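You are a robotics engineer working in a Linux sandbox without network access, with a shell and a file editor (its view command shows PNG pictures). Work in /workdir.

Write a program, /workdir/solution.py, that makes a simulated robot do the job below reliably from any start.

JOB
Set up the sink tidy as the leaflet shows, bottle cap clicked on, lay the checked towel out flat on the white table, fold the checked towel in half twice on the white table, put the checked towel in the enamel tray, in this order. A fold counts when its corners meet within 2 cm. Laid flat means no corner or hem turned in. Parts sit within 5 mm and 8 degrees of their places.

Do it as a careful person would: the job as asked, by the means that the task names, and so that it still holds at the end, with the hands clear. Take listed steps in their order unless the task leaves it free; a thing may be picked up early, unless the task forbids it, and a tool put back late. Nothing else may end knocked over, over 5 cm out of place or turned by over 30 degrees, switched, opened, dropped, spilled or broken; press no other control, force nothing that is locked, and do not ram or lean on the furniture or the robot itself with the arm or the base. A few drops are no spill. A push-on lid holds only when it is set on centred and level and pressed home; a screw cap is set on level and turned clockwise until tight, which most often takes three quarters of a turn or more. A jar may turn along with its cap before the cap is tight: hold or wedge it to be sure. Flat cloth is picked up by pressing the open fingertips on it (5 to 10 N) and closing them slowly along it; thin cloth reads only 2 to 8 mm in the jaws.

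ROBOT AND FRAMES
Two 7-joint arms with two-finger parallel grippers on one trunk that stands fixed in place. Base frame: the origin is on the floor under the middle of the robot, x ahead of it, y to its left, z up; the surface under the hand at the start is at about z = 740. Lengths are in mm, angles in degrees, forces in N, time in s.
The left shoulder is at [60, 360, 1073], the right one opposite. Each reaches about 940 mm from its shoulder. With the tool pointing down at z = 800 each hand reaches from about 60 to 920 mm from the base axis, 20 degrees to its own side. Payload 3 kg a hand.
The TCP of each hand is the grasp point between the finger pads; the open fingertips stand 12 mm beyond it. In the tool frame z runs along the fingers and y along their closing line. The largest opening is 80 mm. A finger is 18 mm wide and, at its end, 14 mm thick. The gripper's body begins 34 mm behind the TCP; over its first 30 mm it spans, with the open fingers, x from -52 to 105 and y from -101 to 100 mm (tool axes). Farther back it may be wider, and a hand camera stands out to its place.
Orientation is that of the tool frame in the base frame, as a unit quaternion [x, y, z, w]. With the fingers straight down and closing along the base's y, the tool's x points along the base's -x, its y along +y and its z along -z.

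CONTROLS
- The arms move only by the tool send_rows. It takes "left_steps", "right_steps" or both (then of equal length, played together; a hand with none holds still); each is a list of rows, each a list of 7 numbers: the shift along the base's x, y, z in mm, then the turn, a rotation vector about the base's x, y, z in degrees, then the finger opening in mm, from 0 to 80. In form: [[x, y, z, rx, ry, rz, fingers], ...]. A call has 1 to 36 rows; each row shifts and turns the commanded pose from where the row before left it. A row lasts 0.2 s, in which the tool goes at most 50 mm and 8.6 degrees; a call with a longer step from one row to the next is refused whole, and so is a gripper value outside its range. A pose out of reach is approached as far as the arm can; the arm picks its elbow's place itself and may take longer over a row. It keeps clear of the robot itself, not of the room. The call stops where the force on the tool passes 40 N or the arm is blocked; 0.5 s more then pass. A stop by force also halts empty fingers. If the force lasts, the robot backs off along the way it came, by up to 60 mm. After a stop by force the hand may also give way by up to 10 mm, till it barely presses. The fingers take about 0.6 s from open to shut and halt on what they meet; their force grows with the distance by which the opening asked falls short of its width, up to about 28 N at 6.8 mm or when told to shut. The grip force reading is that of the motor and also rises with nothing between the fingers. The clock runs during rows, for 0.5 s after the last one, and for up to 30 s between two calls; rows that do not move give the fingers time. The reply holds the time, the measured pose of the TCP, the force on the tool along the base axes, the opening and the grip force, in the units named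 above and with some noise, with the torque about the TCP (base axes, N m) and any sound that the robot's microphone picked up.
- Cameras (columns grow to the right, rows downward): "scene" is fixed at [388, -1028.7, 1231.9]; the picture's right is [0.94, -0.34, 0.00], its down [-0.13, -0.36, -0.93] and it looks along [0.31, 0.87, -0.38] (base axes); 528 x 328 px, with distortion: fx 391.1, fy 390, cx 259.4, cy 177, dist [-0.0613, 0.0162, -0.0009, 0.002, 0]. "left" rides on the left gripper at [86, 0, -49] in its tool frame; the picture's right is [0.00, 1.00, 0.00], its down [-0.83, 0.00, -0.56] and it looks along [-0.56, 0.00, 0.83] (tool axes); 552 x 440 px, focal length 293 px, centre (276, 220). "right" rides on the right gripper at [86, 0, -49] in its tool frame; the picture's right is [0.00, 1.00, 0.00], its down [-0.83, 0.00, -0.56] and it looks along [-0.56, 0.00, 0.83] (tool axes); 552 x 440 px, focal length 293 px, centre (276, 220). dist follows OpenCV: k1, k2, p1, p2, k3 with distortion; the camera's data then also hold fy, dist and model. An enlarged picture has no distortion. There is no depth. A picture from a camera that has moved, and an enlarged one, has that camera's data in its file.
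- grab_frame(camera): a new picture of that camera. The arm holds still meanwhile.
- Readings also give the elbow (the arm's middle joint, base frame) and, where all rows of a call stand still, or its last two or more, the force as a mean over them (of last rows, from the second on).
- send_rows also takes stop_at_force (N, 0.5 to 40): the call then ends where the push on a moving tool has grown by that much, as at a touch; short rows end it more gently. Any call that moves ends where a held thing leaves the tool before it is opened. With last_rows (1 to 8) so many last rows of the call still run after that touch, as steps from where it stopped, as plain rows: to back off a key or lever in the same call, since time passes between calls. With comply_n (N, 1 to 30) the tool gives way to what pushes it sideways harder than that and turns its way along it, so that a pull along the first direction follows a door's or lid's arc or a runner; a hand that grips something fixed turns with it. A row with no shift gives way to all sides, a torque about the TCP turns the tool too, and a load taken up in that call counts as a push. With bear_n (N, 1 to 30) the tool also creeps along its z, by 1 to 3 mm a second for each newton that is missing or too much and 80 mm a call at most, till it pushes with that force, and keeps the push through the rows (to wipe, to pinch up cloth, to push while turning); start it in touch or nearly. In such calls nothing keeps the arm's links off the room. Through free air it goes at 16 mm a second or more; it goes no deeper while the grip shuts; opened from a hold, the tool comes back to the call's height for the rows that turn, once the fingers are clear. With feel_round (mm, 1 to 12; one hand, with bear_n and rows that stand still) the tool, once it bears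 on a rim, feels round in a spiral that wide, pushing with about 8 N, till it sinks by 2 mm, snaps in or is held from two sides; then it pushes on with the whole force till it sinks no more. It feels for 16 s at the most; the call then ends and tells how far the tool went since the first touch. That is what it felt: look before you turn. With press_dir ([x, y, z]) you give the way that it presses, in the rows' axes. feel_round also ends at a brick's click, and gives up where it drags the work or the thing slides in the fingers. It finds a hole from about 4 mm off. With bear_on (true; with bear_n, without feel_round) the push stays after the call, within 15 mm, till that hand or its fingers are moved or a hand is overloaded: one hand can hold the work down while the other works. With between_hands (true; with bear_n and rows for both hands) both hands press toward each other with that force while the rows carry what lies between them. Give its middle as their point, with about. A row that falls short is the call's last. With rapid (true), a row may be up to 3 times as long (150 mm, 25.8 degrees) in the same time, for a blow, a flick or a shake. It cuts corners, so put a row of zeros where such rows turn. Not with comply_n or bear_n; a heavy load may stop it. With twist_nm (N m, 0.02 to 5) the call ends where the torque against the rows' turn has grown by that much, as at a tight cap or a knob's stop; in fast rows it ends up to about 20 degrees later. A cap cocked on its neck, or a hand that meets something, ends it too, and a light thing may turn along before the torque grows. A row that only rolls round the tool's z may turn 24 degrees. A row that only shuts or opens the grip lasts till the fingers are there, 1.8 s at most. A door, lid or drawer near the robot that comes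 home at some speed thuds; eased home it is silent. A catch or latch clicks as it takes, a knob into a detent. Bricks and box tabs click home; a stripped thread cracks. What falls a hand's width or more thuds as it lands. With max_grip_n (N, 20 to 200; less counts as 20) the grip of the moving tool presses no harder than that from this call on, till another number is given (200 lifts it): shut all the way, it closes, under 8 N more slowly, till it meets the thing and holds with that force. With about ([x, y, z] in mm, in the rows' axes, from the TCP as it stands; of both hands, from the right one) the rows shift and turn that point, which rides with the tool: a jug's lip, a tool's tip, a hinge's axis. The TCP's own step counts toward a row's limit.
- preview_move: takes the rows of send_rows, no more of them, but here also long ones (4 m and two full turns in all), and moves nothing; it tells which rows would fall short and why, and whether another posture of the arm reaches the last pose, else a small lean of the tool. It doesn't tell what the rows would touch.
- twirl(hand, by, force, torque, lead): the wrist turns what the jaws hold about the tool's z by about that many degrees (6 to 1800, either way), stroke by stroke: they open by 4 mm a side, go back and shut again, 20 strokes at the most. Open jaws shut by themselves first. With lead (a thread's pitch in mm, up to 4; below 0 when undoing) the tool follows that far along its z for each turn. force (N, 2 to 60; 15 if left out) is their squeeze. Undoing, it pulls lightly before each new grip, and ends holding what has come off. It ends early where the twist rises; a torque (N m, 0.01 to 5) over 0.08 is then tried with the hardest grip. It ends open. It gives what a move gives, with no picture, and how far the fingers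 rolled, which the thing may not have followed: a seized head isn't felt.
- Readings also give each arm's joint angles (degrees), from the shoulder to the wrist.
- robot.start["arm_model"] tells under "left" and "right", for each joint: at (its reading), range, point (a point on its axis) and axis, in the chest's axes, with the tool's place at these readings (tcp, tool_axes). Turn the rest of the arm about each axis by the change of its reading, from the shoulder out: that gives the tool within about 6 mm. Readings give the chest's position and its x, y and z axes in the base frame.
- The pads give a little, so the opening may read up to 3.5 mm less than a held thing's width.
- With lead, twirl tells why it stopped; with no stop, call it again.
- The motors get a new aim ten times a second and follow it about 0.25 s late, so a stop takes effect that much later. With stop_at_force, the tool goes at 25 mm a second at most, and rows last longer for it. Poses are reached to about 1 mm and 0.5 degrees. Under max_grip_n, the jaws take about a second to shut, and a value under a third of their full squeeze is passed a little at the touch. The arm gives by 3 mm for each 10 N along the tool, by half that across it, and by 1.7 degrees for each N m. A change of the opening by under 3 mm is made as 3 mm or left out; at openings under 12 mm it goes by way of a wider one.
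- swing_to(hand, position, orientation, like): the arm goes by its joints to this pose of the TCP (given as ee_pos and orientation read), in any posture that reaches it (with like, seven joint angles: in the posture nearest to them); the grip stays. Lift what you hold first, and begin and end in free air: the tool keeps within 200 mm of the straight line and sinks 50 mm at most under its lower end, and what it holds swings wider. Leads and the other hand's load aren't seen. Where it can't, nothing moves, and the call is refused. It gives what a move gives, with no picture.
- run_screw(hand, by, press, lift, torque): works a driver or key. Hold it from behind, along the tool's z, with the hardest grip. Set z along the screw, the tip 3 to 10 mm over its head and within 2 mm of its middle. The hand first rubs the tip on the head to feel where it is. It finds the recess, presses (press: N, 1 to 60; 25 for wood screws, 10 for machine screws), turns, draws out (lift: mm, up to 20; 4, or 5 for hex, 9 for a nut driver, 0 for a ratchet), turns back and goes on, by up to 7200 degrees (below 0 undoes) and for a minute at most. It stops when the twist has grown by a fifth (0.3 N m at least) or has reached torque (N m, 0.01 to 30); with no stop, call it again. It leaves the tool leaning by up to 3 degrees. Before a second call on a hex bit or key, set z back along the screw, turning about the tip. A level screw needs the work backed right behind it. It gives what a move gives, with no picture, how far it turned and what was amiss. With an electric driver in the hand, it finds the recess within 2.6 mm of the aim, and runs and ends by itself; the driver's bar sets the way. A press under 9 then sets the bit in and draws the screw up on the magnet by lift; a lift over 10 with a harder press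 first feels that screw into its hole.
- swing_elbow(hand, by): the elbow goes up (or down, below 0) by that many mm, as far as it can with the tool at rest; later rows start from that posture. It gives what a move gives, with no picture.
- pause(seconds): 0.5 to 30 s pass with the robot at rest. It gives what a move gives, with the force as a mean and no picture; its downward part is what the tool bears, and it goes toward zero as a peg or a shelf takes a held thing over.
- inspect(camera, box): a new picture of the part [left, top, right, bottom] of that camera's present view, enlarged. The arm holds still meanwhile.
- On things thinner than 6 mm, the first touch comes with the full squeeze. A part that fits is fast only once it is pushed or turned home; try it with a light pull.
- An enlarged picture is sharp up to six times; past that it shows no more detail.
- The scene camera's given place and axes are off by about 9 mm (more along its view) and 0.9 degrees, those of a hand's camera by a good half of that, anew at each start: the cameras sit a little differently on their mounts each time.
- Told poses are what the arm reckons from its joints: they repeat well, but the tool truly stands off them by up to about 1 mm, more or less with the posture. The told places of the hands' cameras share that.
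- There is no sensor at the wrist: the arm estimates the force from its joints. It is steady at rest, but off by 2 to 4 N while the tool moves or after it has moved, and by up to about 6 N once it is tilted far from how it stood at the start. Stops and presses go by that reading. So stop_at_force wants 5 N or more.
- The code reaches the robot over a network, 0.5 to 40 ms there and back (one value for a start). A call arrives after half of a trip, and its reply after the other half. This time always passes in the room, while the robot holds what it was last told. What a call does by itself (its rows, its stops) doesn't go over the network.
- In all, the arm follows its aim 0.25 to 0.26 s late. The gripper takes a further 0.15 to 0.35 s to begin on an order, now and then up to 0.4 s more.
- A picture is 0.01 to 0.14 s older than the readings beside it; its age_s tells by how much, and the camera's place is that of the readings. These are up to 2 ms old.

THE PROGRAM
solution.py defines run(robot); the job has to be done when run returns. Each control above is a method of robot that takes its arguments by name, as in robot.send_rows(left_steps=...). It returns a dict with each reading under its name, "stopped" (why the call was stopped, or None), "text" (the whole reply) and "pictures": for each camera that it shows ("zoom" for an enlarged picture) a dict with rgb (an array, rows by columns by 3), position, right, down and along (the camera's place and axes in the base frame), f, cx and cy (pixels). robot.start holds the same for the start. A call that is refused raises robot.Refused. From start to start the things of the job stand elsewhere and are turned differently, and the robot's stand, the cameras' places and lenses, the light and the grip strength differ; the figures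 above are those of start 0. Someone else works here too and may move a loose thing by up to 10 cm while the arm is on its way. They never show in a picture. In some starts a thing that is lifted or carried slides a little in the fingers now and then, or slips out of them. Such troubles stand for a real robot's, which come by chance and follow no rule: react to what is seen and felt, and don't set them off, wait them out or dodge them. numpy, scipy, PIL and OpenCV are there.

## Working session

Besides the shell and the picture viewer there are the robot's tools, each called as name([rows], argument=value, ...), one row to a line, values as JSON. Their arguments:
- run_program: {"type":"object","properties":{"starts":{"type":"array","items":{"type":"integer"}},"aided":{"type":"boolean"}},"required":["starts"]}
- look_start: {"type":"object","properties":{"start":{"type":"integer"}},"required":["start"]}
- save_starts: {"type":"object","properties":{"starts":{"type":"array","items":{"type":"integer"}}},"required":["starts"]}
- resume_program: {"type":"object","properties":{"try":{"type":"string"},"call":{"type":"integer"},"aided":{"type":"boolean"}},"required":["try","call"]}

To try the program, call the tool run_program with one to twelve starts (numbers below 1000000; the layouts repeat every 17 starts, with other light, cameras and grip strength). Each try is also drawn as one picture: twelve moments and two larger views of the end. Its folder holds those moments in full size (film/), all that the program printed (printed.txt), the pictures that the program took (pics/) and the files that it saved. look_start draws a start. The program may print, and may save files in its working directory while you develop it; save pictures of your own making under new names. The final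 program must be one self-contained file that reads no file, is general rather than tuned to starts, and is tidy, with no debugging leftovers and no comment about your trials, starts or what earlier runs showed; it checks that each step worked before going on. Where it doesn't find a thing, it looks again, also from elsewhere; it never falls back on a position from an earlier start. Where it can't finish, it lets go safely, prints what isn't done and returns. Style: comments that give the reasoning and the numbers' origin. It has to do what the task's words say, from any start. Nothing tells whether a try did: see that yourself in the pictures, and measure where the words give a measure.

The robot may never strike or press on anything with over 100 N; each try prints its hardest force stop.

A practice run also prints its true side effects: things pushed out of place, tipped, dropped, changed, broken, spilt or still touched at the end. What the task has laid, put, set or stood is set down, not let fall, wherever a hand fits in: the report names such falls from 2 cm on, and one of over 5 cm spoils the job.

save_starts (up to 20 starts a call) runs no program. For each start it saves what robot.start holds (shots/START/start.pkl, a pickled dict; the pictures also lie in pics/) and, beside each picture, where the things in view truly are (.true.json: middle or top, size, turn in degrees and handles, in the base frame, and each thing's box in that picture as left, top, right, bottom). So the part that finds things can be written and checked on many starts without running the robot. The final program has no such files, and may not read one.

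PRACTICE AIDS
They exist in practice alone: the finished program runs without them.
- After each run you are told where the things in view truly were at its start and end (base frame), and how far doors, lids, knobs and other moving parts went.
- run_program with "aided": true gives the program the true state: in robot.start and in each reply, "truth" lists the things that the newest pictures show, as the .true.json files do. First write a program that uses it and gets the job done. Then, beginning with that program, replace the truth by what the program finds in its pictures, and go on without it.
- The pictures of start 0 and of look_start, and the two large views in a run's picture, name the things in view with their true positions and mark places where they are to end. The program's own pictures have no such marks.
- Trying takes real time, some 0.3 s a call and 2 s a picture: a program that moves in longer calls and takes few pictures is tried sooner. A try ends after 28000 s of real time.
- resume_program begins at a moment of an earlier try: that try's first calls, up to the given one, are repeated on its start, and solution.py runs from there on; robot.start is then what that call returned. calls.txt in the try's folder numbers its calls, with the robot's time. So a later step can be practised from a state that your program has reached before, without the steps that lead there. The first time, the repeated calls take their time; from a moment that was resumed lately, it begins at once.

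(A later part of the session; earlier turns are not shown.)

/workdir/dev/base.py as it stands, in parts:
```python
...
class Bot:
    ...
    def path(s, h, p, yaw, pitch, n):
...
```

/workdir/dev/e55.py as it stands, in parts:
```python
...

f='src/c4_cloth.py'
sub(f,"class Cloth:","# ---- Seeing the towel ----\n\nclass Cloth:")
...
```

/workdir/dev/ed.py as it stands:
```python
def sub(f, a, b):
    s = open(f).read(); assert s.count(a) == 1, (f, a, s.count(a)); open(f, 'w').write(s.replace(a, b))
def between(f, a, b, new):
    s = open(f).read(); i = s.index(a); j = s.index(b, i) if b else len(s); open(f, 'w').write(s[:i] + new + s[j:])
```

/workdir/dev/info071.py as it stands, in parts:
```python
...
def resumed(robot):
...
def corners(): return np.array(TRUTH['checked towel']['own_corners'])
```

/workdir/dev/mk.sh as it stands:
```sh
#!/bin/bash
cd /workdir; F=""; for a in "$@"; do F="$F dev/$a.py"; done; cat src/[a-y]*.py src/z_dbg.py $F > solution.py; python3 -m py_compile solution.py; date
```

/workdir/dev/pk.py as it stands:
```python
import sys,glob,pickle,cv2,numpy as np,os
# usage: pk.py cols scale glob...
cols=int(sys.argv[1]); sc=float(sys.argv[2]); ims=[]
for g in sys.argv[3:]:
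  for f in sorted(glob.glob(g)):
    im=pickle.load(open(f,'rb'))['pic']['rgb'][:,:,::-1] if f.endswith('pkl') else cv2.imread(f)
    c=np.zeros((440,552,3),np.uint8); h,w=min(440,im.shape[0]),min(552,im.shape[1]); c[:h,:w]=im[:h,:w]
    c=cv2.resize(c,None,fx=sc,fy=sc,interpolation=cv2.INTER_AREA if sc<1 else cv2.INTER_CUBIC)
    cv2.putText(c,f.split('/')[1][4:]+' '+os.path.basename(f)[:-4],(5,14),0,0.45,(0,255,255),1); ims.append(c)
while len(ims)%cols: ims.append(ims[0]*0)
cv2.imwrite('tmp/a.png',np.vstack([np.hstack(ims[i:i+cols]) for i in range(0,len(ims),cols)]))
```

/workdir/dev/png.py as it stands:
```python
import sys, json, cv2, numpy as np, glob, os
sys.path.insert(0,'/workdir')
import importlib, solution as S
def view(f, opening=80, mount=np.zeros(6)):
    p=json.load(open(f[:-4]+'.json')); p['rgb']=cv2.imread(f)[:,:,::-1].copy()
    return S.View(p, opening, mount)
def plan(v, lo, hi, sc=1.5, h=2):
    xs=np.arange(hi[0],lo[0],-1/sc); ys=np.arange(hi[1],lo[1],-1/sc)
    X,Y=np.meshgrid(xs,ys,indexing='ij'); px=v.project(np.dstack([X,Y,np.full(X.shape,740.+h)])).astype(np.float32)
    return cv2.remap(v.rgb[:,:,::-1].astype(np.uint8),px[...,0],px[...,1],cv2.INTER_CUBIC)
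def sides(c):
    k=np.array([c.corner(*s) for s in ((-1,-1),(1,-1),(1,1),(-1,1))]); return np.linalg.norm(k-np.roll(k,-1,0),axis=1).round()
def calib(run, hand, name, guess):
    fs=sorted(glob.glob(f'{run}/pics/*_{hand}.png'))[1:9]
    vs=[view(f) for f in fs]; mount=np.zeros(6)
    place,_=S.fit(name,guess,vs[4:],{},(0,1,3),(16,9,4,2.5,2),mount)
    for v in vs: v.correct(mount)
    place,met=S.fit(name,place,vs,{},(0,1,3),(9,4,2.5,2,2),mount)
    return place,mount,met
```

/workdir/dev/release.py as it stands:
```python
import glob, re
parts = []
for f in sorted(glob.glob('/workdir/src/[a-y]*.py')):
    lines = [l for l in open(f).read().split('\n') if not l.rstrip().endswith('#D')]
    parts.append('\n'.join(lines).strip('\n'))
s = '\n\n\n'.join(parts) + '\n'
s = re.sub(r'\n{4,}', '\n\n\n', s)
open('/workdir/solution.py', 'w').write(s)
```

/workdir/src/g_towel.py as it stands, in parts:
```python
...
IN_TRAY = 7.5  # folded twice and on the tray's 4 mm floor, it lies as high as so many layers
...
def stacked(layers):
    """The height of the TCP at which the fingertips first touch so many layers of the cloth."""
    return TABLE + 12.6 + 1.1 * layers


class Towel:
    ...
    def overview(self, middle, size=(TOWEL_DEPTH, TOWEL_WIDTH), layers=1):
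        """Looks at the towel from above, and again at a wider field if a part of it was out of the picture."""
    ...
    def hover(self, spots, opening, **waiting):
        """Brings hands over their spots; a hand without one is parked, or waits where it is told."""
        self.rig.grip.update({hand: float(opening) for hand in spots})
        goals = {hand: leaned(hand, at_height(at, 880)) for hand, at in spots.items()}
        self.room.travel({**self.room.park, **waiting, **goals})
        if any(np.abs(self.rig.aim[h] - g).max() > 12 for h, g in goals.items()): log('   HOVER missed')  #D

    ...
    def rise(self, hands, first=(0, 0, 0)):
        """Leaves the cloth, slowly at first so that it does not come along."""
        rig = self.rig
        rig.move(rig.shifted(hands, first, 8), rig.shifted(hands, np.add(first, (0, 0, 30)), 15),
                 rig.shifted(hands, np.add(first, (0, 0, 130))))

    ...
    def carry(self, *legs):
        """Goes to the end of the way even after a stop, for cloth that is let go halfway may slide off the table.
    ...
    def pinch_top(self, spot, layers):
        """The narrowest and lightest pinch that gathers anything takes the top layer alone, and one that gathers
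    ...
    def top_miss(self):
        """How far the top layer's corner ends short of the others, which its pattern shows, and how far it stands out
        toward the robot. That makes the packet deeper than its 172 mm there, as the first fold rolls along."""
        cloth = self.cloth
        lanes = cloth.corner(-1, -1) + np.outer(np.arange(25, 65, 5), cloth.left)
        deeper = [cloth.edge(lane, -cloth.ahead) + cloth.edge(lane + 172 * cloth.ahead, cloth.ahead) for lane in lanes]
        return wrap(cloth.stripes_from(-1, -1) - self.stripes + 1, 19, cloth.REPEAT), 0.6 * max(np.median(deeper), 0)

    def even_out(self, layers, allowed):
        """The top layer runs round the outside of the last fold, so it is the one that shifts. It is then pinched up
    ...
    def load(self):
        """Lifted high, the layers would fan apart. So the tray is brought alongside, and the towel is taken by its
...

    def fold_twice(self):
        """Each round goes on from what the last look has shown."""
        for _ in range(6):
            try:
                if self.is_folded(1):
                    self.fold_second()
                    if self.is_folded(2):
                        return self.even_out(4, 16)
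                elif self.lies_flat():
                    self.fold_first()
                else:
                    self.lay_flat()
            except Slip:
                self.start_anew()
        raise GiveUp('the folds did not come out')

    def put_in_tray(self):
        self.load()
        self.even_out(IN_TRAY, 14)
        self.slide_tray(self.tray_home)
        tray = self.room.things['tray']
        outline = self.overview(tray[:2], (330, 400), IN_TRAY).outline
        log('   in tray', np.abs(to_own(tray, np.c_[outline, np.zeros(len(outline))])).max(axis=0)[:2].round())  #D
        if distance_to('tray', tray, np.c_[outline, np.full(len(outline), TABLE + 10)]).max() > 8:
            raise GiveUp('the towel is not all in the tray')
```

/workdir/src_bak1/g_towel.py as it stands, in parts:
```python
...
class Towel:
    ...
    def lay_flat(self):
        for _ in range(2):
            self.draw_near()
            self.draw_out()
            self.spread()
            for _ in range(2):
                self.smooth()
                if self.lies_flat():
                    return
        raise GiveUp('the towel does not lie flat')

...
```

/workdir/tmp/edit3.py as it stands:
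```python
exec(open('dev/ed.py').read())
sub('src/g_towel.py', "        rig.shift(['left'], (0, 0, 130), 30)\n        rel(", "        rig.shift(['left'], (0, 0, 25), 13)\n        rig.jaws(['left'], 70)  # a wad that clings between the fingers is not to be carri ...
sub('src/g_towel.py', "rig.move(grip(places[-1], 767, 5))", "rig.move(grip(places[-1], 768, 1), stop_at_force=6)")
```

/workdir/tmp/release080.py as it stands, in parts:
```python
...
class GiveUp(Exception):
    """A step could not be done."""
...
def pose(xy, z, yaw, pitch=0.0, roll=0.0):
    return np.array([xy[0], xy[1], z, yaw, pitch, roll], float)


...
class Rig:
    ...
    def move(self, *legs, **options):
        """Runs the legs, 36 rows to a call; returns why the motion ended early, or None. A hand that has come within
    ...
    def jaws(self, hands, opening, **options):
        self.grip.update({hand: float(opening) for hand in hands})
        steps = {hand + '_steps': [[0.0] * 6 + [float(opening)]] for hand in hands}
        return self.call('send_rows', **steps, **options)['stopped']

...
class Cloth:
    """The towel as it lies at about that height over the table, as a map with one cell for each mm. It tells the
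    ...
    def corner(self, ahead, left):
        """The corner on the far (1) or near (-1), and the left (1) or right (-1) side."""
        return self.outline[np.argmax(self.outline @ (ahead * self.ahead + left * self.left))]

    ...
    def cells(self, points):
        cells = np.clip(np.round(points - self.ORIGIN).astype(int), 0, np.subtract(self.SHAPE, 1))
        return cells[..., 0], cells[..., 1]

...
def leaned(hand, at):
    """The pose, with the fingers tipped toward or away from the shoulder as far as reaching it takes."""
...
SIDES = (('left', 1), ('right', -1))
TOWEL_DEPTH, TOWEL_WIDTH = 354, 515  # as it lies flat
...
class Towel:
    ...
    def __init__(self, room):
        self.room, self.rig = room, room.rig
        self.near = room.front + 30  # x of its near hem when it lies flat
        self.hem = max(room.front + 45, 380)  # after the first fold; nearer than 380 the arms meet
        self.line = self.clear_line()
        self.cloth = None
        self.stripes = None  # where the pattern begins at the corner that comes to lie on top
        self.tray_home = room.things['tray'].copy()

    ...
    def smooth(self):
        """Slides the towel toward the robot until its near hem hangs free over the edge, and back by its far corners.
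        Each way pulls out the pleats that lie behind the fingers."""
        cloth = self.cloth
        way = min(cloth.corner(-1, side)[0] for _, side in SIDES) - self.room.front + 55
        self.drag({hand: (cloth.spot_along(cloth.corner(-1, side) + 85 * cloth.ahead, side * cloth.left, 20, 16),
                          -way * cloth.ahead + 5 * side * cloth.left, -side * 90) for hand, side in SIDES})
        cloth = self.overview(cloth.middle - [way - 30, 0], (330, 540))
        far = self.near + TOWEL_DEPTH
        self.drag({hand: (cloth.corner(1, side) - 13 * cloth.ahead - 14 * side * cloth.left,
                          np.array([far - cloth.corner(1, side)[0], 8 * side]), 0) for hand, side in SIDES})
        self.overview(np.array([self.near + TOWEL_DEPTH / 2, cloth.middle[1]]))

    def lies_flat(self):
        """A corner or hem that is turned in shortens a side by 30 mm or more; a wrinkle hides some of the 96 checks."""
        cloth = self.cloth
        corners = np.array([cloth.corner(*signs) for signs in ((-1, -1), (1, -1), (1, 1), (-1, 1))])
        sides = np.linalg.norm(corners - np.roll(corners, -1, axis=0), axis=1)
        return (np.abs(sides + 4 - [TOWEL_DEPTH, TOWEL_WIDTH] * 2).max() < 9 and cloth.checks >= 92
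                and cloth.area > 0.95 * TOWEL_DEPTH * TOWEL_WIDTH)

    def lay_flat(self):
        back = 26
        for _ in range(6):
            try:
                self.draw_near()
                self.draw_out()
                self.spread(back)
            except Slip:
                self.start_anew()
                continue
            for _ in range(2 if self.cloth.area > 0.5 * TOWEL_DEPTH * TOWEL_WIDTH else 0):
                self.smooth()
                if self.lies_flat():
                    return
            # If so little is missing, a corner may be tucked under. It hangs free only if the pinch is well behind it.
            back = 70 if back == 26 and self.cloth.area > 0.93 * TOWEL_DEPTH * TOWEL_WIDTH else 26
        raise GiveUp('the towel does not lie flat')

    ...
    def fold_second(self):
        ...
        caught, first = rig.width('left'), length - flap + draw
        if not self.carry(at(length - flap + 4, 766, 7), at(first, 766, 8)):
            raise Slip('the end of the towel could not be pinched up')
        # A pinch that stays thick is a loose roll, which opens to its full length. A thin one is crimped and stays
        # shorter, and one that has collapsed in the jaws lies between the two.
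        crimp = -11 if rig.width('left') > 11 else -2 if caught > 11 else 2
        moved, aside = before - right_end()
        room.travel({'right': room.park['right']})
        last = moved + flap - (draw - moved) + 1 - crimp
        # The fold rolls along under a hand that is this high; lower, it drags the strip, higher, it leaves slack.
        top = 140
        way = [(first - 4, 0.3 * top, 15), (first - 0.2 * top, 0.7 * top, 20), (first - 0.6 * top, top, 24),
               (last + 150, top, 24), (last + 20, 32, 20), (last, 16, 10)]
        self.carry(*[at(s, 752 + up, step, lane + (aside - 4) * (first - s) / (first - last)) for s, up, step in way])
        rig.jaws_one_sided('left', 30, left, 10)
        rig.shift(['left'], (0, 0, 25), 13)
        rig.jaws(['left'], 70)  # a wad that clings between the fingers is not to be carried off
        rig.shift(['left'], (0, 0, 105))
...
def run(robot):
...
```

View /workdir/tmp/b.png

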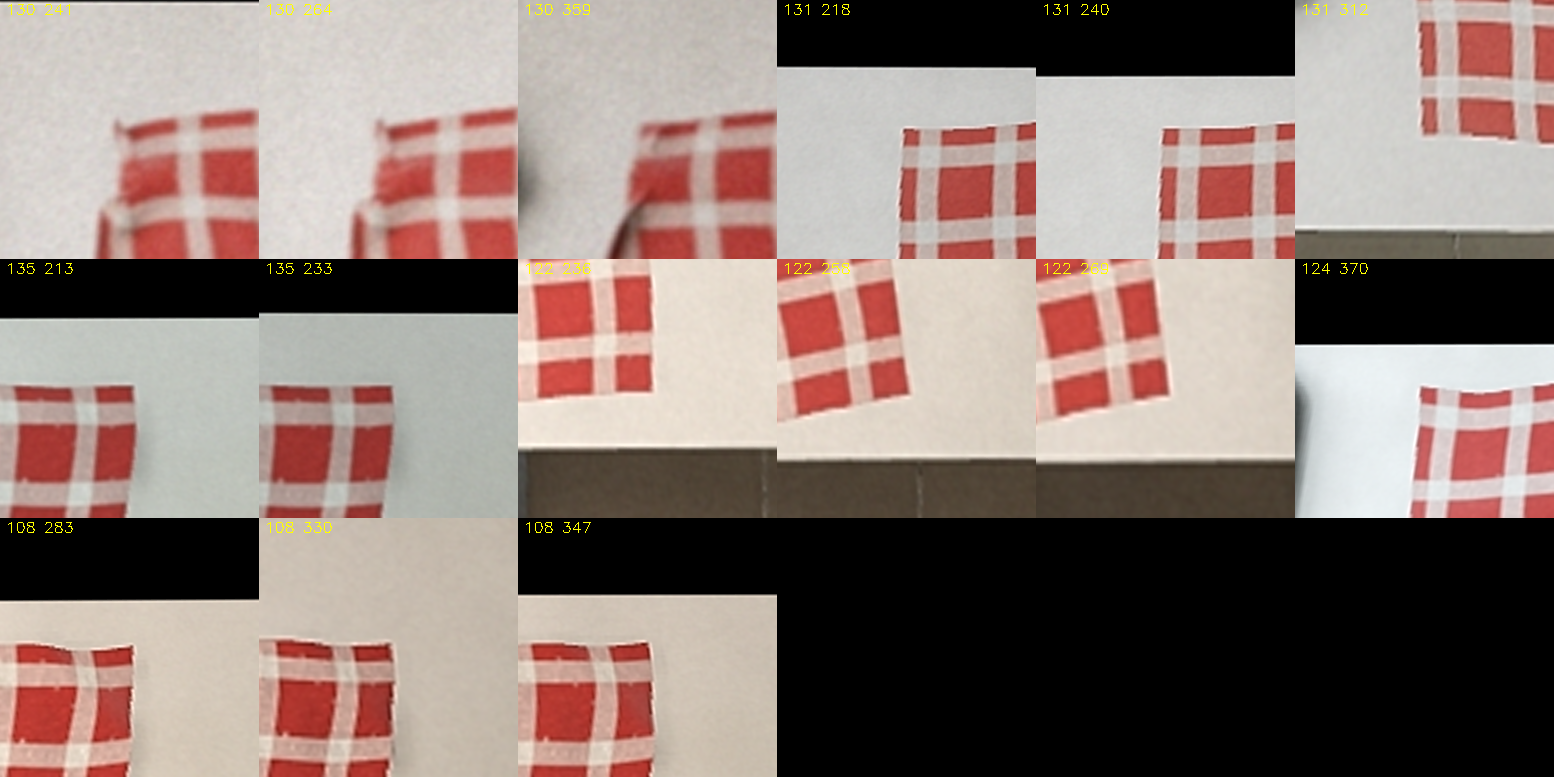

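View /workdir/tmp/a.png

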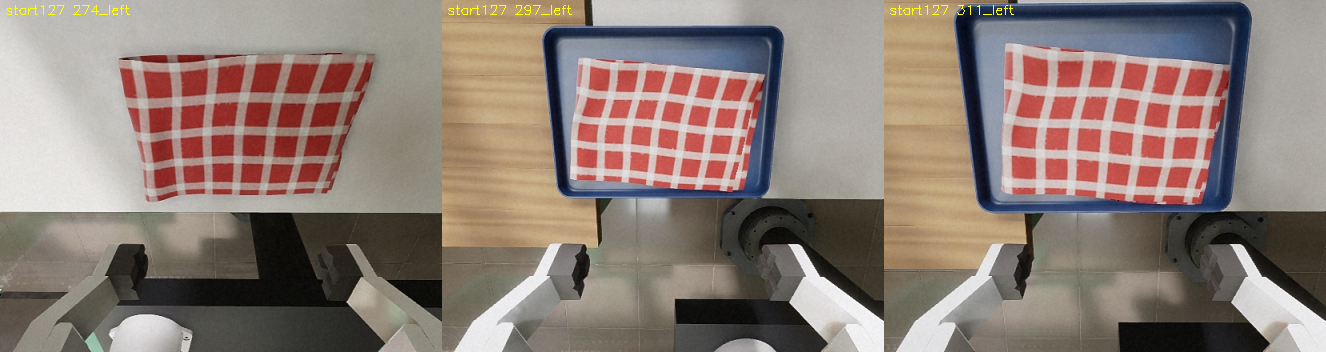

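```bash
cd /workdir && cat > tmp/edit4.py <<'EOF'
exec(open('dev/ed.py').read())
f='src/g_towel.py'
sub(f, "        last = moved + flap - (draw - moved) + 1 - crimp\n", "        # It stops a few mm short, for a top layer that lags can be drawn on later, while one that overshoots hides the rest.\n".replace("It stops a few mm short, for a top layer that lags can be drawn on later, while one that overshoots hides the rest.", "It stops 5 mm short: a flap that lags can be drawn on later, but one that overshoots hides its miss.") + "        last = moved + flap - (draw - moved) + 5 - crimp\n")
sub(f, '''        Each way pulls out the pleats that lie behind the fingers."""
        cloth = self.cloth
''', '''        Each way pulls out the pleats that lie behind the fingers, and the hands part by what their hem is too short."""
        def apart(ahead):
            length = np.linalg.norm(self.cloth.corner(ahead, 1) - self.cloth.corner(ahead, -1))
            return np.clip((TOWEL_WIDTH - length) / 2 + 2, 5, 17)  # farther, a fingertip might slide off the cloth

        cloth = self.cloth
''')
sub(f, "-way * cloth.ahead + 5 * side * cloth.left, -side * 90) for hand, side in SIDES})", "-way * cloth.ahead + apart(-1) * side * cloth.left, -side * 90) for hand, side in SIDES})")
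sub(f, "np.array([far - cloth.corner(1, side)[0], 8 * side]), 0) for hand, side in SIDES})", "np.array([far - cloth.corner(1, side)[0], max(apart(1), 8) * side]), 0)\n                   for hand, side in SIDES})")
sub(f, "[TOWEL_DEPTH, TOWEL_WIDTH] * 2).max() < 9 and", "[TOWEL_DEPTH, TOWEL_WIDTH] * 2).max() < self.leeway and")
sub(f, "        self.cloth = None\n", "        self.cloth = None\n        self.leeway = 9  # by which a side of the flat towel may differ from its length\n")
sub(f, "            # If so little is missing,", "            self.leeway = 15  # what another whole round leaves of that size is a crease, not a hem turned in\n            # If so little is missing,")
EOF
python3 tmp/edit4.py && python3 dev/release.py && python3 dev/undef.py && python3 -c "import solution" && diff tmp/release080.py solution.py
```

```text
undefined set()
unused ['run', '__init__', '__init__', '__init__', '__init__', '__init__', '__init__'] []
unread attrs set()
self attrs unknown {'REPEAT', 'ORIGIN', 'SHAPE'}
long lines []
1405a1406
>         self.leeway = 9  # by which a side of the flat towel may differ from its length
1580c1581,1585
<         Each way pulls out the pleats that lie behind the fingers."""
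---
>         Each way pulls out the pleats that lie behind the fingers, and the hands part by what their hem is too short."""
>         def apart(ahead):
>             length = np.linalg.norm(self.cloth.corner(ahead, 1) - self.cloth.corner(ahead, -1))
>             return np.clip((TOWEL_WIDTH - length) / 2 + 2, 5, 17)  # farther, a fingertip might slide off the cloth
> 
1584c1589
<                           -way * cloth.ahead + 5 * side * cloth.left, -side * 90) for hand, side in SIDES})
---
>                           -way * cloth.ahead + apart(-1) * side * cloth.left, -side * 90) for hand, side in SIDES})
1588c1593,1594
<                           np.array([far - cloth.corner(1, side)[0], 8 * side]), 0) for hand, side in SIDES})
---
>                           np.array([far - cloth.corner(1, side)[0], max(apart(1), 8) * side]), 0)
>                    for hand, side in SIDES})
1596c1602
<         return (np.abs(sides + 4 - [TOWEL_DEPTH, TOWEL_WIDTH] * 2).max() < 9 and cloth.checks >= 92
---
>         return (np.abs(sides + 4 - [TOWEL_DEPTH, TOWEL_WIDTH] * 2).max() < self.leeway and cloth.checks >= 92
1612a1619
>             self.leeway = 15  # what another whole round leaves of that size is a crease, not a hem turned in
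1689c1696,1697
<         last = moved + flap - (draw - moved) + 1 - crimp
---
>         # It stops 5 mm short: a flap that lags can be drawn on later, but one that overshoots hides its miss.
>         last = moved + flap - (draw - moved) + 5 - crimp
```

run_program(starts=[137,138,139,140,141,142])

```text
start 137: the program ran to its end; ended at 579 s after 290 calls; force stops 0; side effects: none; picture: runs/081_start137/film.png
truly, at the start (base frame, mm): sink tidy middle [645.0, -353.0, 756.0], turned 104.0 degrees; dish sponge middle [804.0, -208.0, 769.0], turned 76.0 degrees; brush cup middle [484.0, -126.0, 773.0], turned 142.0 degrees; pot brush middle [471.0, -431.0, 790.0], turned -110.0 degrees; soap bottle middle [797.0, -318.0, 797.0], turned 29.0 degrees; bottle cap middle [691.0, -201.0, 753.0], turned 121.0 degrees; checked towel middle [659.0, 128.0, 753.0], its own corners [[506.0, 11.0, 741.0], [832.0, 24.0, 741.0], [812.0, 240.0, 743.0], [484.0, 232.0, 741.0]], 39% lying open; white table top [775.0, 70.0, 740.0], turned 90.0 degrees; towel tray top [650.0, 488.0, 744.0], turned -78.0 degrees; enamel tray middle [650.0, 488.0, 754.0], turned -78.0 degrees
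truly, at the end (base frame, mm): sink tidy middle [646.0, -353.0, 756.0], turned 104.0 degrees; dish sponge middle [610.0, -362.0, 775.0], turned 103.0 degrees; brush cup middle [671.0, -388.0, 779.0], turned 116.0 degrees; pot brush middle [670.0, -387.0, 800.0], turned -107.0 degrees; soap bottle middle [653.0, -311.0, 803.0], turned 107.0 degrees; bottle cap middle [653.0, -311.0, 860.0], turned 115.0 degrees; checked towel middle [665.0, 492.0, 748.0], its own corners [[524.0, 546.0, 747.0], [528.0, 550.0, 745.0], [529.0, 543.0, 752.0], [532.0, 553.0, 748.0]], 26% lying open; white table top [775.0, 70.0, 740.0], turned 90.0 degrees; towel tray top [650.0, 488.0, 744.0], turned -77.0 degrees; enamel tray middle [650.0, 488.0, 754.0], turned -77.0 degrees

start 138: the program ran to its end; ended at 587 s after 291 calls; force stops 0; side effects: none; picture: runs/081_start138/film.png
truly, at the start (base frame, mm): sink tidy middle [609.0, -203.0, 756.0], turned 89.0 degrees; dish sponge middle [761.0, -268.0, 769.0], turned 138.0 degrees; brush cup middle [544.0, -384.0, 773.0], turned -134.0 degrees; pot brush middle [626.0, -448.0, 790.0], turned -7.0 degrees; soap bottle middle [770.0, -157.0, 797.0], turned -179.0 degrees; bottle cap middle [458.0, -405.0, 753.0], turned -19.0 degrees; checked towel middle [654.0, 69.0, 753.0], its own corners [[467.0, 23.0, 741.0], [771.0, -95.0, 741.0], [839.0, 110.0, 742.0], [535.0, 234.0, 741.0]], 40% lying open; white table top [775.0, 70.0, 740.0], turned 90.0 degrees; towel tray top [747.0, 500.0, 744.0], turned -79.0 degrees; enamel tray middle [747.0, 500.0, 754.0], turned -79.0 degrees; sink tidy leaflet middle [956.0, -187.0, 873.0], turned -90.0 degrees
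truly, at the end (base frame, mm): sink tidy middle [608.0, -204.0, 756.0], turned 89.0 degrees; dish sponge middle [572.0, -201.0, 775.0], turned 89.0 degrees; brush cup middle [623.0, -244.0, 779.0], turned -116.0 degrees; pot brush middle [625.0, -243.0, 800.0], turned 12.0 degrees; soap bottle middle [625.0, -166.0, 803.0], turned 89.0 degrees; bottle cap middle [625.0, -166.0, 860.0], turned 0.0 degrees; checked towel middle [752.0, 500.0, 748.0], its own corners [[609.0, 548.0, 747.0], [616.0, 553.0, 745.0], [615.0, 558.0, 752.0], [614.0, 553.0, 749.0]], 27% lying open; white table top [775.0, 70.0, 740.0], turned 90.0 degrees; towel tray top [745.0, 500.0, 744.0], turned -79.0 degrees; enamel tray middle [745.0, 500.0, 754.0], turned -79.0 degrees

start 139: the program ran to its end; ended at 558 s after 275 calls; force stops 1, the hardest at 40 N; side effects: none; picture: runs/081_start139/film.png
truly, at the start (base frame, mm): sink tidy middle [547.0, -189.0, 756.0], turned -180.0 degrees; dish sponge middle [768.0, -227.0, 769.0], turned 130.0 degrees; brush cup middle [463.0, -427.0, 773.0], turned 123.0 degrees; pot brush middle [809.0, -451.0, 790.0], turned 165.0 degrees; soap bottle middle [595.0, -325.0, 797.0], turned 81.0 degrees; bottle cap middle [475.0, -540.0, 753.0], turned -65.0 degrees; checked towel middle [700.0, 41.0, 753.0], its own corners [[542.0, -69.0, 741.0], [868.0, -70.0, 741.0], [861.0, 142.0, 743.0], [530.0, 152.0, 741.0]], 39% lying open; white table top [775.0, 20.0, 740.0], turned 90.0 degrees; towel tray top [684.0, 377.0, 744.0], turned -90.0 degrees; enamel tray middle [684.0, 377.0, 754.0], turned -90.0 degrees
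truly, at the end (base frame, mm): sink tidy middle [547.0, -189.0, 756.0], turned -180.0 degrees; dish sponge middle [547.0, -225.0, 775.0], turned -180.0 degrees; brush cup middle [586.0, -174.0, 779.0], turned 164.0 degrees; pot brush middle [586.0, -173.0, 800.0], turned -175.0 degrees; soap bottle middle [509.0, -172.0, 803.0], turned 180.0 degrees; bottle cap middle [509.0, -172.0, 860.0], turned -15.0 degrees; checked towel middle [671.0, 381.0, 748.0], its own corners [[800.0, 301.0, 747.0], [793.0, 297.0, 745.0], [730.0, 303.0, 757.0], [805.0, 303.0, 747.0]], 26% lying open; white table top [775.0, 20.0, 740.0], turned 90.0 degrees; towel tray top [679.0, 378.0, 744.0], turned -90.0 degrees; enamel tray middle [679.0, 378.0, 754.0], turned -90.0 degrees

start 140: the program ran to its end; ended at 656 s after 333 calls; force stops 0; side effects: none; picture: runs/081_start140/film.png
truly, at the start (base frame, mm): sink tidy middle [568.0, -382.0, 756.0], turned -89.0 degrees; dish sponge middle [447.0, -419.0, 769.0], turned 113.0 degrees; brush cup middle [608.0, -208.0, 773.0], turned 59.0 degrees; pot brush middle [591.0, -505.0, 790.0], turned 111.0 degrees; soap bottle middle [777.0, -445.0, 797.0], turned -57.0 degrees; bottle cap middle [786.0, -341.0, 753.0], turned 35.0 degrees; checked towel middle [617.0, 6.0, 753.0], its own corners [[466.0, -114.0, 741.0], [791.0, -97.0, 741.0], [768.0, 119.0, 743.0], [440.0, 108.0, 741.0]], 40% lying open; white table top [775.0, 20.0, 740.0], turned 90.0 degrees; towel tray top [621.0, 330.0, 744.0], turned -92.0 degrees; enamel tray middle [621.0, 330.0, 754.0], turned -92.0 degrees
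truly, at the end (base frame, mm): sink tidy middle [568.0, -382.0, 756.0], turned -88.0 degrees; dish sponge middle [604.0, -380.0, 775.0], turned -88.0 degrees; brush cup middle [552.0, -344.0, 779.0], turned 50.0 degrees; pot brush middle [552.0, -343.0, 800.0], turned 125.0 degrees; soap bottle middle [553.0, -422.0, 803.0], turned -90.0 degrees; bottle cap middle [553.0, -422.0, 860.0], turned 26.0 degrees; checked towel middle [614.0, 329.0, 748.0], its own corners [[737.0, 241.0, 747.0], [733.0, 239.0, 745.0], [727.0, 234.0, 749.0], [732.0, 239.0, 750.0]], 26% lying open; white table top [775.0, 20.0, 740.0], turned 90.0 degrees; towel tray top [620.0, 330.0, 744.0], turned -92.0 degrees; enamel tray middle [620.0, 330.0, 754.0], turned -92.0 degrees

start 141: the program ran to its end; ended at 554 s after 274 calls; force stops 0; side effects: none; picture: runs/081_start141/film.png
truly, at the start (base frame, mm): sink tidy middle [578.0, -408.0, 756.0], turned -125.0 degrees; dish sponge middle [714.0, -125.0, 769.0], turned -77.0 degrees; brush cup middle [398.0, -261.0, 773.0], turned -160.0 degrees; pot brush middle [499.0, -164.0, 790.0], turned -48.0 degrees; soap bottle middle [594.0, -224.0, 797.0], turned 150.0 degrees; bottle cap middle [346.0, -396.0, 753.0], turned 93.0 degrees; checked towel middle [568.0, 117.0, 753.0], its own corners [[387.0, 52.0, 741.0], [702.0, -34.0, 741.0], [747.0, 177.0, 747.0], [433.0, 268.0, 741.0]], 39% lying open; white table top [675.0, 70.0, 740.0], turned 90.0 degrees; towel tray top [567.0, 452.0, 744.0], turned -97.0 degrees; sink tidy leaflet middle [869.0, -265.0, 873.0], turned -87.0 degrees; enamel tray middle [567.0, 452.0, 754.0], turned -97.0 degrees
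truly, at the end (base frame, mm): sink tidy middle [578.0, -408.0, 756.0], turned -125.0 degrees; dish sponge middle [607.0, -428.0, 775.0], turned -125.0 degrees; brush cup middle [587.0, -367.0, 779.0], turned 155.0 degrees; pot brush middle [588.0, -368.0, 800.0], turned -54.0 degrees; soap bottle middle [543.0, -431.0, 803.0], turned -128.0 degrees; bottle cap middle [543.0, -431.0, 860.0], turned 84.0 degrees; checked towel middle [563.0, 449.0, 748.0], its own corners [[677.0, 351.0, 747.0], [671.0, 350.0, 745.0], [677.0, 356.0, 751.0], [666.0, 346.0, 749.0]], 26% lying open; white table top [675.0, 70.0, 740.0], turned 90.0 degrees; towel tray top [563.0, 452.0, 744.0], turned -97.0 degrees; enamel tray middle [563.0, 452.0, 754.0], turned -97.0 degrees

start 142: the program ran to its end; ended at 755 s after 346 calls; force stops 1, the hardest at 40 N; side effects: none; picture: runs/081_start142/film.png
truly, at the start (base frame, mm): sink tidy middle [513.0, -355.0, 756.0], turned 58.0 degrees; dish sponge middle [580.0, -150.0, 769.0], turned -112.0 degrees; brush cup middle [467.0, -193.0, 773.0], turned 142.0 degrees; pot brush middle [305.0, -273.0, 790.0], turned 16.0 degrees; soap bottle middle [678.0, -315.0, 797.0], turned 2.0 degrees; bottle cap middle [367.0, -187.0, 753.0], turned -106.0 degrees; checked towel middle [499.0, 157.0, 751.0], its own corners [[341.0, 42.0, 741.0], [667.0, 41.0, 741.0], [658.0, 255.0, 741.0], [327.0, 262.0, 741.0]], 43% lying open; white table top [625.0, 70.0, 740.0], turned 90.0 degrees; towel tray top [478.0, 461.0, 744.0], turned -69.0 degrees; sink tidy leaflet middle [842.0, -181.0, 873.0], turned -84.0 degrees
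truly, at the end (base frame, mm): sink tidy middle [513.0, -355.0, 756.0], turned 58.0 degrees; dish sponge middle [482.0, -337.0, 775.0], turned 57.0 degrees; brush cup middle [506.0, -397.0, 779.0], turned 90.0 degrees; pot brush middle [505.0, -397.0, 800.0], turned 82.0 degrees; soap bottle middle [548.0, -331.0, 803.0], turned 58.0 degrees; bottle cap middle [548.0, -331.0, 860.0], turned -108.0 degrees; checked towel middle [491.0, 466.0, 747.0], its own corners [[343.0, 501.0, 747.0], [346.0, 500.0, 745.0], [348.0, 495.0, 750.0], [347.0, 503.0, 749.0]], 26% lying open; white table top [625.0, 70.0, 740.0], turned 90.0 degrees; towel tray top [482.0, 461.0, 744.0], turned -69.0 degrees; enamel tray middle [482.0, 461.0, 754.0], turned -69.0 degrees
```

```bash
cd /workdir && cp solution.py tmp/release081.py && R=runs/081_start139/pics; python3 dev/pk.py 4 0.7 $(ls $R/*_left.png | tail -8); tail -48 runs/081_start139/calls.txt | awk '{printf "%s:%s%s ", $1, $2, ($4=="send_rows"?"":"("$4")")}'; cat runs/081_start139/printed.txt; cat src/h_run.py
```

```text
228:441.0 229:442.3 230:446.4 231:448.4 232:450.1 233:455.0 234:460.1 235:465.4 236:470.6 237:472.5 238:476.9 239:478.2(swing_to) 240:479.7(swing_to) 241:479.7(grab_frame) 242:486.2 243:486.2(grab_frame) 244:487.8 245:488.9 246:492.8 247:494.3 248:495.4 249:496.8 250:496.8(grab_frame) 251:500.5 252:502.6 253:504.4 254:505.3 255:512.2 256:513.7 257:519.8 258:521.0 259:523.1 260:530.1 261:530.1(grab_frame) 262:534.8 263:534.8(grab_frame) 264:536.3 265:537.5 266:540.6 267:542.1 268:543.0 269:544.3 270:544.3(grab_frame) 271:551.0 272:551.0(grab_frame) 273:552.4 274:553.3 275:558.2 

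# ---- The job ----

def run(robot):
    room = Room(robot)
    to_do = ['setting up the sink tidy', 'laying the towel flat', 'folding it twice', 'putting it in the tray']
    try:
        room.survey()
        Assembly(room).build()
        say(room.rig, 'built'); print([seated(room.rig, n)[1:] for n in SEATS])  #D
        to_do.pop(0)
        towel = Towel(room)
        towel.make_room()
        towel.overview(room.towel, (420, 330))
        for step in (towel.lay_flat, towel.fold_twice, towel.put_in_tray):
            step()
            to_do.pop(0)
    except (GiveUp, robot.Refused) as trouble:
        print(f'Not done: {", ".join(to_do)}; {trouble}.')
        log('GAVE UP', trouble)  #D
    room.withdraw()
```

View /workdir/tmp/a.png

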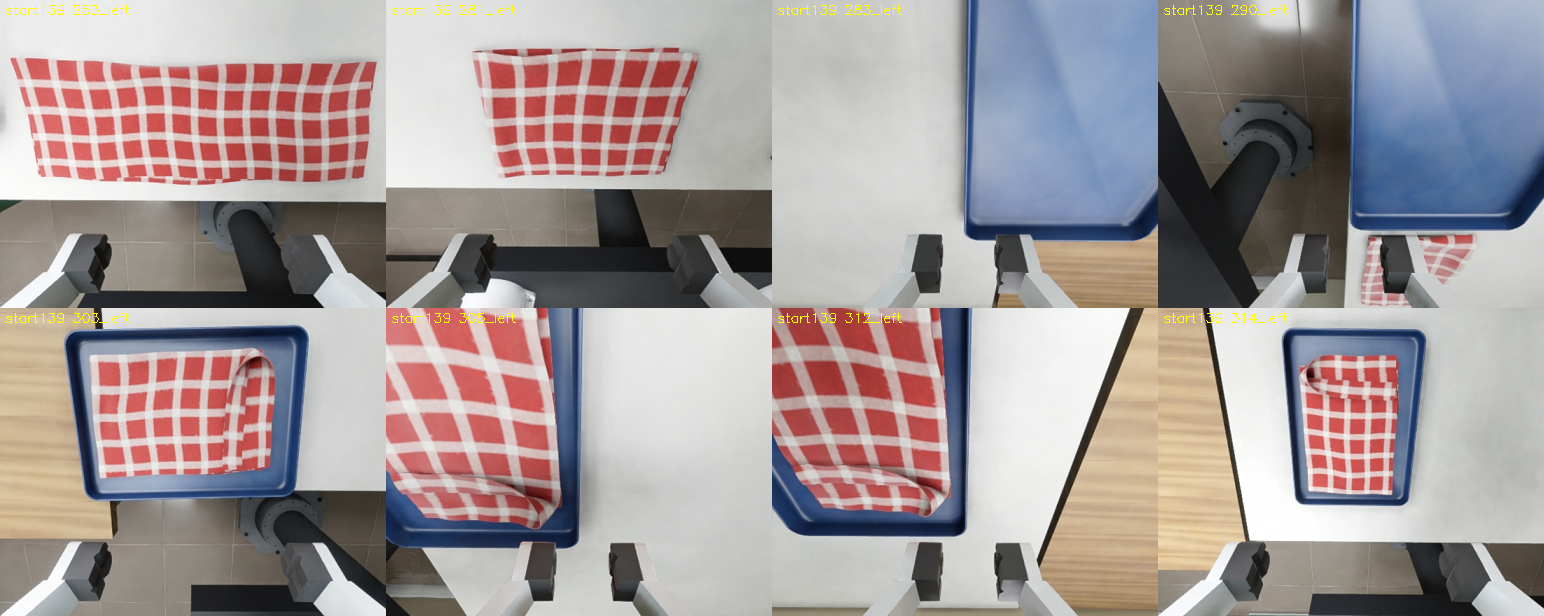

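```bash
cd /workdir && cat > tmp/st4.py <<'EOF'
exec(open('dev/png.py').read())
from multiprocessing import Pool
def regular(c):
    lanes = c.corner(-1,-1) + np.outer(np.arange(10, 130, 2), c.ahead)
    steps = np.arange(25, 66)
    a, b = (c.redness[c.cells(lanes[:, None] + np.outer(steps + k, c.left))] for k in (0, 82))
    d = c.redness[c.cells(lanes[:, None] + np.outer(steps + 41, c.left))]
    return np.corrcoef(a.ravel(), d.ravel())[0,1]
def job(run):
    fs=sorted(glob.glob(run+'/pics/*_left.png'))[-8:]
    out=[]
    for f in fs[:-1]:
        v=view(f)
        if v.eye[2]<1030: continue
        try: c=S.Cloth(v,11.5)
        except Exception: continue
        if not c.area or not c.whole or not(160<c.size[0]<230 and 230<c.size[1]<310): continue
        out.append(f"{os.path.basename(f)[:3]}:{c.checks},{regular(c):.2f}")
    return run[-3:],out
runs=sorted(glob.glob('runs/076_*')+glob.glob('runs/08[01]_*')+glob.glob('runs/071_*'))
for r,o in Pool(2).map(job,runs): print(r,' '.join(o),end=' | ')
EOF
time python3 tmp/st4.py
```

```text
101 284:24,0.88 306:23,0.90 | 102 308:21,0.77 311:20,0.71 313:22,0.68 | 103 309:21,0.80 332:22,0.93 343:21,0.85 | 104 352:25,0.88 375:24,0.93 | 105 277:24,0.73 301:23,0.86 | 106 255:23,0.93 280:24,0.94 | 107 317:22,0.61 319:22,0.77 | 108  | 109 266:25,0.89 288:23,0.94 | 110 276:24,0.79 299:24,0.86 | 111 302:23,0.95 | 112 312:24,0.88 324:24,0.88 | 113 271:24,0.75 293:25,0.92 | 114 294:23,0.82 316:24,0.93 | 115 276:24,0.87 299:24,0.91 | 116 269:24,0.87 291:23,0.96 | 117 337:21,0.92 | 118 270:24,0.91 292:22,0.94 | 119 401:11,0.05 | 120 298:24,0.88 311:24,0.94 333:24,0.90 | 121 413:23,0.86 434:22,0.87 | 122 425:24,0.86 438:20,0.78 461:22,0.76 | 123 277:24,0.87 301:24,0.84 | 124 413:25,0.82 436:24,0.85 | 125 287:24,0.85 309:26,0.93 | 126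 276:24,0.89 298:24,0.93 | 127 297:24,0.84 311:24,0.84 | 128 341:24,0.77 | 129 365:24,0.91 376:23,0.79 | 130  | 131 426:24,0.83 438:24,0.83 | 132 293:24,0.78 314:22,0.79 | 133 328:24,0.89 351:24,0.95 | 134 346:24,0.82 369:25,0.81 | 135 399:23,0.87 | 136 270:24,0.87 291:24,0.92 | 137 285:24,0.88 307:25,0.90 | 138 283:24,0.82 304:23,0.86 317:21,0.78 | 139 303:21,0.29 | 140 328:24,0.93 351:23,0.96 | 141 289:24,0.92 | 142 354:24,0.86 | real	0m8.865s
user	0m13.449s
sys	0m1.503s
```

```bash
cd /workdir && cp -r src src_bak8 && cat > tmp/edit5.py <<'EOF'
exec(open('dev/ed.py').read())
f='src/g_towel.py'
open('src/c4_cloth.py','a').write('''
    def end_turned_back(self):
        """Over a smooth layer the pattern agrees with its next repeat by 0.6 to 0.95; a flap at the right end spoils
        that."""
        lanes = self.corner(-1, -1) + np.outer(np.arange(10, 130, 2), self.ahead)
        steps = 25 + np.arange(2 * self.REPEAT)
        repeats = np.hsplit(self.redness[self.cells(lanes[:, None] + np.outer(steps, self.left))], 2)
        return np.corrcoef(repeats[0].ravel(), repeats[1].ravel())[0, 1] < 0.5
''')
sub(f, "    def fold_twice(self):", '''    def brush_over(self):
        """The top layer's end may lie turned back after the way over the rim. Fingers 3 mm above the smooth cloth
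        catch only that flap."""
        cloth, low = self.cloth, stacked(IN_TRAY) + 3

        def at(s, lane, z, step):
            xy = cloth.corner(-1, -1) + s * cloth.left + lane * cloth.ahead
            return {'left': leaned('left', pose(xy, z, cloth.turn - 90)), 'step': step}

        self.hover({'left': at(115, 84, low, 0)['left']}, 70)
        for lane in (84, 59):
            self.rig.move(at(115, lane, 800, 30), at(115, lane, low + 6, 15), at(115, lane, low, 5),
                          at(8, lane, low, 10), at(8, lane, 800, 15))
        self.rise(['left'])
        self.overview(cloth.middle, (230, 320), IN_TRAY)

    def fold_twice(self):''')
sub(f, """        self.even_out(IN_TRAY, 14)
""", """        for _ in range(2):
            if self.cloth.end_turned_back():
                self.brush_over()
        self.even_out(IN_TRAY, 14)
        neat = np.hypot(*self.top_miss()) < 20 and not self.cloth.end_turned_back()
""")
sub(f, """            raise GiveUp('the towel is not all in the tray')""", """            raise GiveUp('the towel is not all in the tray')
        if not neat:
            raise GiveUp('the towel is in the tray, but its corners no longer meet')""")
EOF
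python3 tmp/edit5.py && cat > dev/t79.py <<'EOF'
def show(t, tag): c = corners(); print(tag, (c - c[1])[[0, 3, 2]].astype(int).tolist(), t.cloth.end_turned_back(), end='; ')
def run(robot):
    room, towel, s, stage = resumed(robot); rig = room.rig
    c = corners()
    towel.overview(c[1, :2] + [88, 128], (230, 320), 4)
    towel.load(); show(towel, 'load')
    cl = towel.cloth; spot = cl.corner(-1, -1) + 50 * cl.ahead + 24 * cl.left
    at = lambda xy, z: {'left': leaned('left', pose(xy, z, cl.turn - 90)), 'step': 10}
    op, z = towel.pinch_top(at(spot, stacked(IN_TRAY))['left'], IN_TRAY)
    towel.carry(at(spot + 5 * cl.left, z + 25), at(spot + 50 * cl.left, z + 30), at(spot + 65 * cl.left, z + 8))
    rig.jaws(['left'], 50, max_grip_n=200); towel.rise(['left'], (*(15 * cl.left), 2)); towel.overview(cl.middle, (230, 320), IN_TRAY); show(towel, 'flipped')
    towel.brush_over(); show(towel, 'brushed'); print(towel.top_miss())
EOF
dev/mk.sh info071 t79
```

```text
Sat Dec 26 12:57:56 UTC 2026
```

resume_program(try="071_start107", call=228, aided=true)

```text
start 107: the program ran to its end; ended at 574 s after 50 calls; force stops 0; side effects: none; picture: runs/082_start107/film.png
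truly, at the start (base frame, mm): sink tidy middle [578.0, -408.0, 756.0], turned -125.0 degrees; dish sponge middle [714.0, -125.0, 769.0], turned -77.0 degrees; brush cup middle [398.0, -261.0, 773.0], turned -160.0 degrees; pot brush middle [499.0, -164.0, 790.0], turned -48.0 degrees; soap bottle middle [594.0, -224.0, 797.0], turned 150.0 degrees; bottle cap middle [346.0, -396.0, 753.0], turned 93.0 degrees; checked towel middle [568.0, 117.0, 753.0], its own corners [[387.0, 52.0, 741.0], [702.0, -34.0, 741.0], [747.0, 177.0, 747.0], [433.0, 268.0, 741.0]], 39% lying open; white table top [675.0, 70.0, 740.0], turned 90.0 degrees; towel tray top [567.0, 452.0, 744.0], turned -97.0 degrees; enamel tray middle [567.0, 452.0, 754.0], turned -97.0 degrees; sink tidy leaflet middle [869.0, -265.0, 873.0], turned -87.0 degrees
truly, at the end (base frame, mm): sink tidy middle [578.0, -408.0, 756.0], turned -125.0 degrees; dish sponge middle [608.0, -431.0, 775.0], turned -125.0 degrees; brush cup middle [588.0, -367.0, 779.0], turned 155.0 degrees; pot brush middle [587.0, -367.0, 800.0], turned -54.0 degrees; soap bottle middle [543.0, -431.0, 803.0], turned -125.0 degrees; bottle cap middle [543.0, -431.0, 860.0], turned 87.0 degrees; checked towel middle [435.0, 235.0, 753.0], its own corners [[375.0, 148.0, 752.0], [376.0, 147.0, 745.0], [402.0, 171.0, 778.0], [377.0, 147.0, 752.0]], 20% lying open; white table top [675.0, 70.0, 740.0], turned 90.0 degrees; towel tray top [445.0, 308.0, 744.0], turned -176.0 degrees; enamel tray middle [445.0, 308.0, 754.0], turned -176.0 degrees
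load 14 [[3, -4], [6, 1], [2, -3]]; load [[3, -4, 2], [2, -3, 5], [6, 1, 13]] False; top 44 2.5 761.2 2.5; flipped [[3, -5, 2], [3, -4, 7], [39, 68, 12]] True; brushed [[-1, 1, 7], [1, 0, 7], [26, 24, 33]] True; (np.float64(18.586581788388706), np.float64(10.5))
```

```bash
cd /workdir && python3 dev/release.py && python3 dev/undef.py; D=$(ls -d runs/08*_start107 | tail -1); python3 dev/pk.py 3 0.8 $(ls $D/pics/*_left.png | tail -3); grep -a STOP $D/log.txt | cut -c1-200
```

```text
undefined set()
unused ['run', '__init__', '__init__', '__init__', '__init__', '__init__', '__init__'] []
unread attrs set()
self attrs unknown {'SHAPE', 'REPEAT', 'ORIGIN'}
long lines []
```

View /workdir/tmp/a.png

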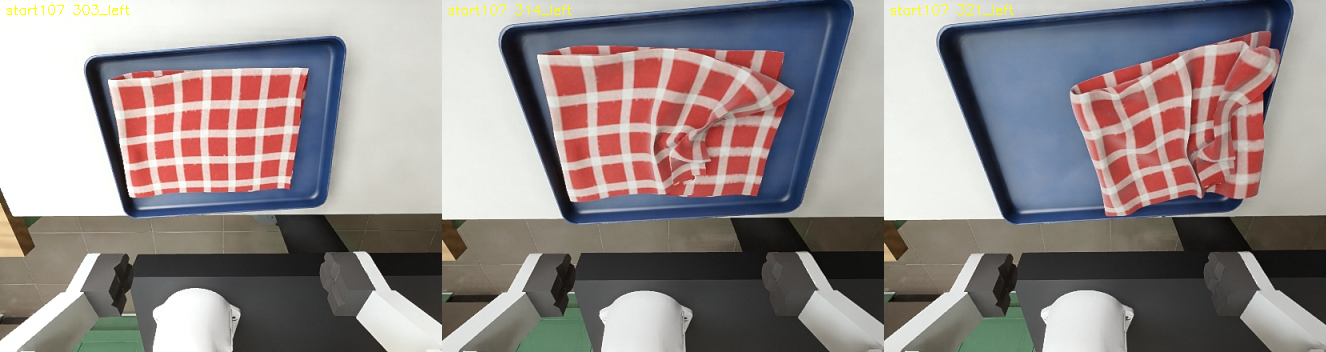

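```bash
cd /workdir && cat > dev/t80.py <<'EOF'
def show(t, tag): c = corners(); print(tag, (c - c[1])[[0, 3, 2]].astype(int).tolist(), t.cloth.end_turned_back(), end='; ')
def run(robot):
    room, towel, s, stage = resumed(robot); rig = room.rig
    c = corners()
    towel.overview(c[1, :2] + [88, 128], (230, 320), 4)
    towel.load(); show(towel, 'load')
    cl = towel.cloth; k = cl.corner(-1, -1) + 52 * cl.ahead
    at = lambda s, z, step=8: {'left': leaned('left', pose(k + s * cl.left, z, cl.turn - 90)), 'step': step}
    towel.hover({'left': at(-9, 0)['left']}, 70); z = stacked(IN_TRAY) + 1.2
    rig.move(at(-9, 800, 30), at(-9, z + 6, 15), at(-9, z, 5), at(20, z + 2), at(45, z + 9), at(85, z + 5), at(100, 800))
    towel.rise(['left']); towel.overview(cl.middle, (230, 320), IN_TRAY); show(towel, 'flipped')
    towel.brush_over(); show(towel, 'brushed'); print(towel.top_miss())
EOF
dev/mk.sh info071 t80
```

```text
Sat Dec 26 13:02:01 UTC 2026
```

resume_program(try="071_start107", call=228, aided=true)

```text
start 107: the program ran to its end; ended at 570 s after 50 calls; force stops 0; side effects: none; picture: runs/083_start107/film.png
truly, at the start (base frame, mm): sink tidy middle [578.0, -408.0, 756.0], turned -125.0 degrees; dish sponge middle [714.0, -125.0, 769.0], turned -77.0 degrees; brush cup middle [398.0, -261.0, 773.0], turned -160.0 degrees; pot brush middle [499.0, -164.0, 790.0], turned -48.0 degrees; soap bottle middle [594.0, -224.0, 797.0], turned 150.0 degrees; bottle cap middle [346.0, -396.0, 753.0], turned 93.0 degrees; checked towel middle [568.0, 117.0, 753.0], its own corners [[387.0, 52.0, 741.0], [702.0, -34.0, 741.0], [747.0, 177.0, 747.0], [433.0, 268.0, 741.0]], 39% lying open; white table top [675.0, 70.0, 740.0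], turned 90.0 degrees; towel tray top [567.0, 452.0, 744.0], turned -97.0 degrees; enamel tray middle [567.0, 452.0, 754.0], turned -97.0 degrees; sink tidy leaflet middle [869.0, -265.0, 873.0], turned -87.0 degrees
truly, at the end (base frame, mm): sink tidy middle [578.0, -408.0, 756.0], turned -125.0 degrees; dish sponge middle [608.0, -431.0, 775.0], turned -125.0 degrees; brush cup middle [588.0, -367.0, 779.0], turned 155.0 degrees; pot brush middle [587.0, -367.0, 800.0], turned -54.0 degrees; soap bottle middle [543.0, -431.0, 803.0], turned -125.0 degrees; bottle cap middle [543.0, -431.0, 860.0], turned 87.0 degrees; checked towel middle [452.0, 264.0, 751.0], its own corners [[379.0, 151.0, 747.0], [377.0, 153.0, 745.0], [392.0, 162.0, 754.0], [382.0, 151.0, 762.0]], 23% lying open; white table top [675.0, 70.0, 740.0], turned 90.0 degrees; towel tray top [444.0, 312.0, 744.0], turned -176.0 degrees; enamel tray middle [444.0, 312.0, 754.0], turned -176.0 degrees
load 14 [[3, -3], [1, 7], [2, -3]]; load [[3, -3, 2], [2, -3, 5], [1, 7, 12]] False; flipped [[3, -4, 2], [2, -4, 5], [-1, 41, 11]] True; brushed [[2, -2, 2], [5, -2, 17], [15, 9, 9]] True; (np.float64(14.661665364717916), np.float64(2.4))
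```

```bash
cd /workdir && python3 dev/release.py; D=$(ls -d runs/08*_start107 | tail -1); python3 dev/pk.py 3 0.8 $(ls $D/pics/*_left.png | tail -3); grep -a STOP $D/log.txt | cut -c1-200
```

```text
(no output)
```

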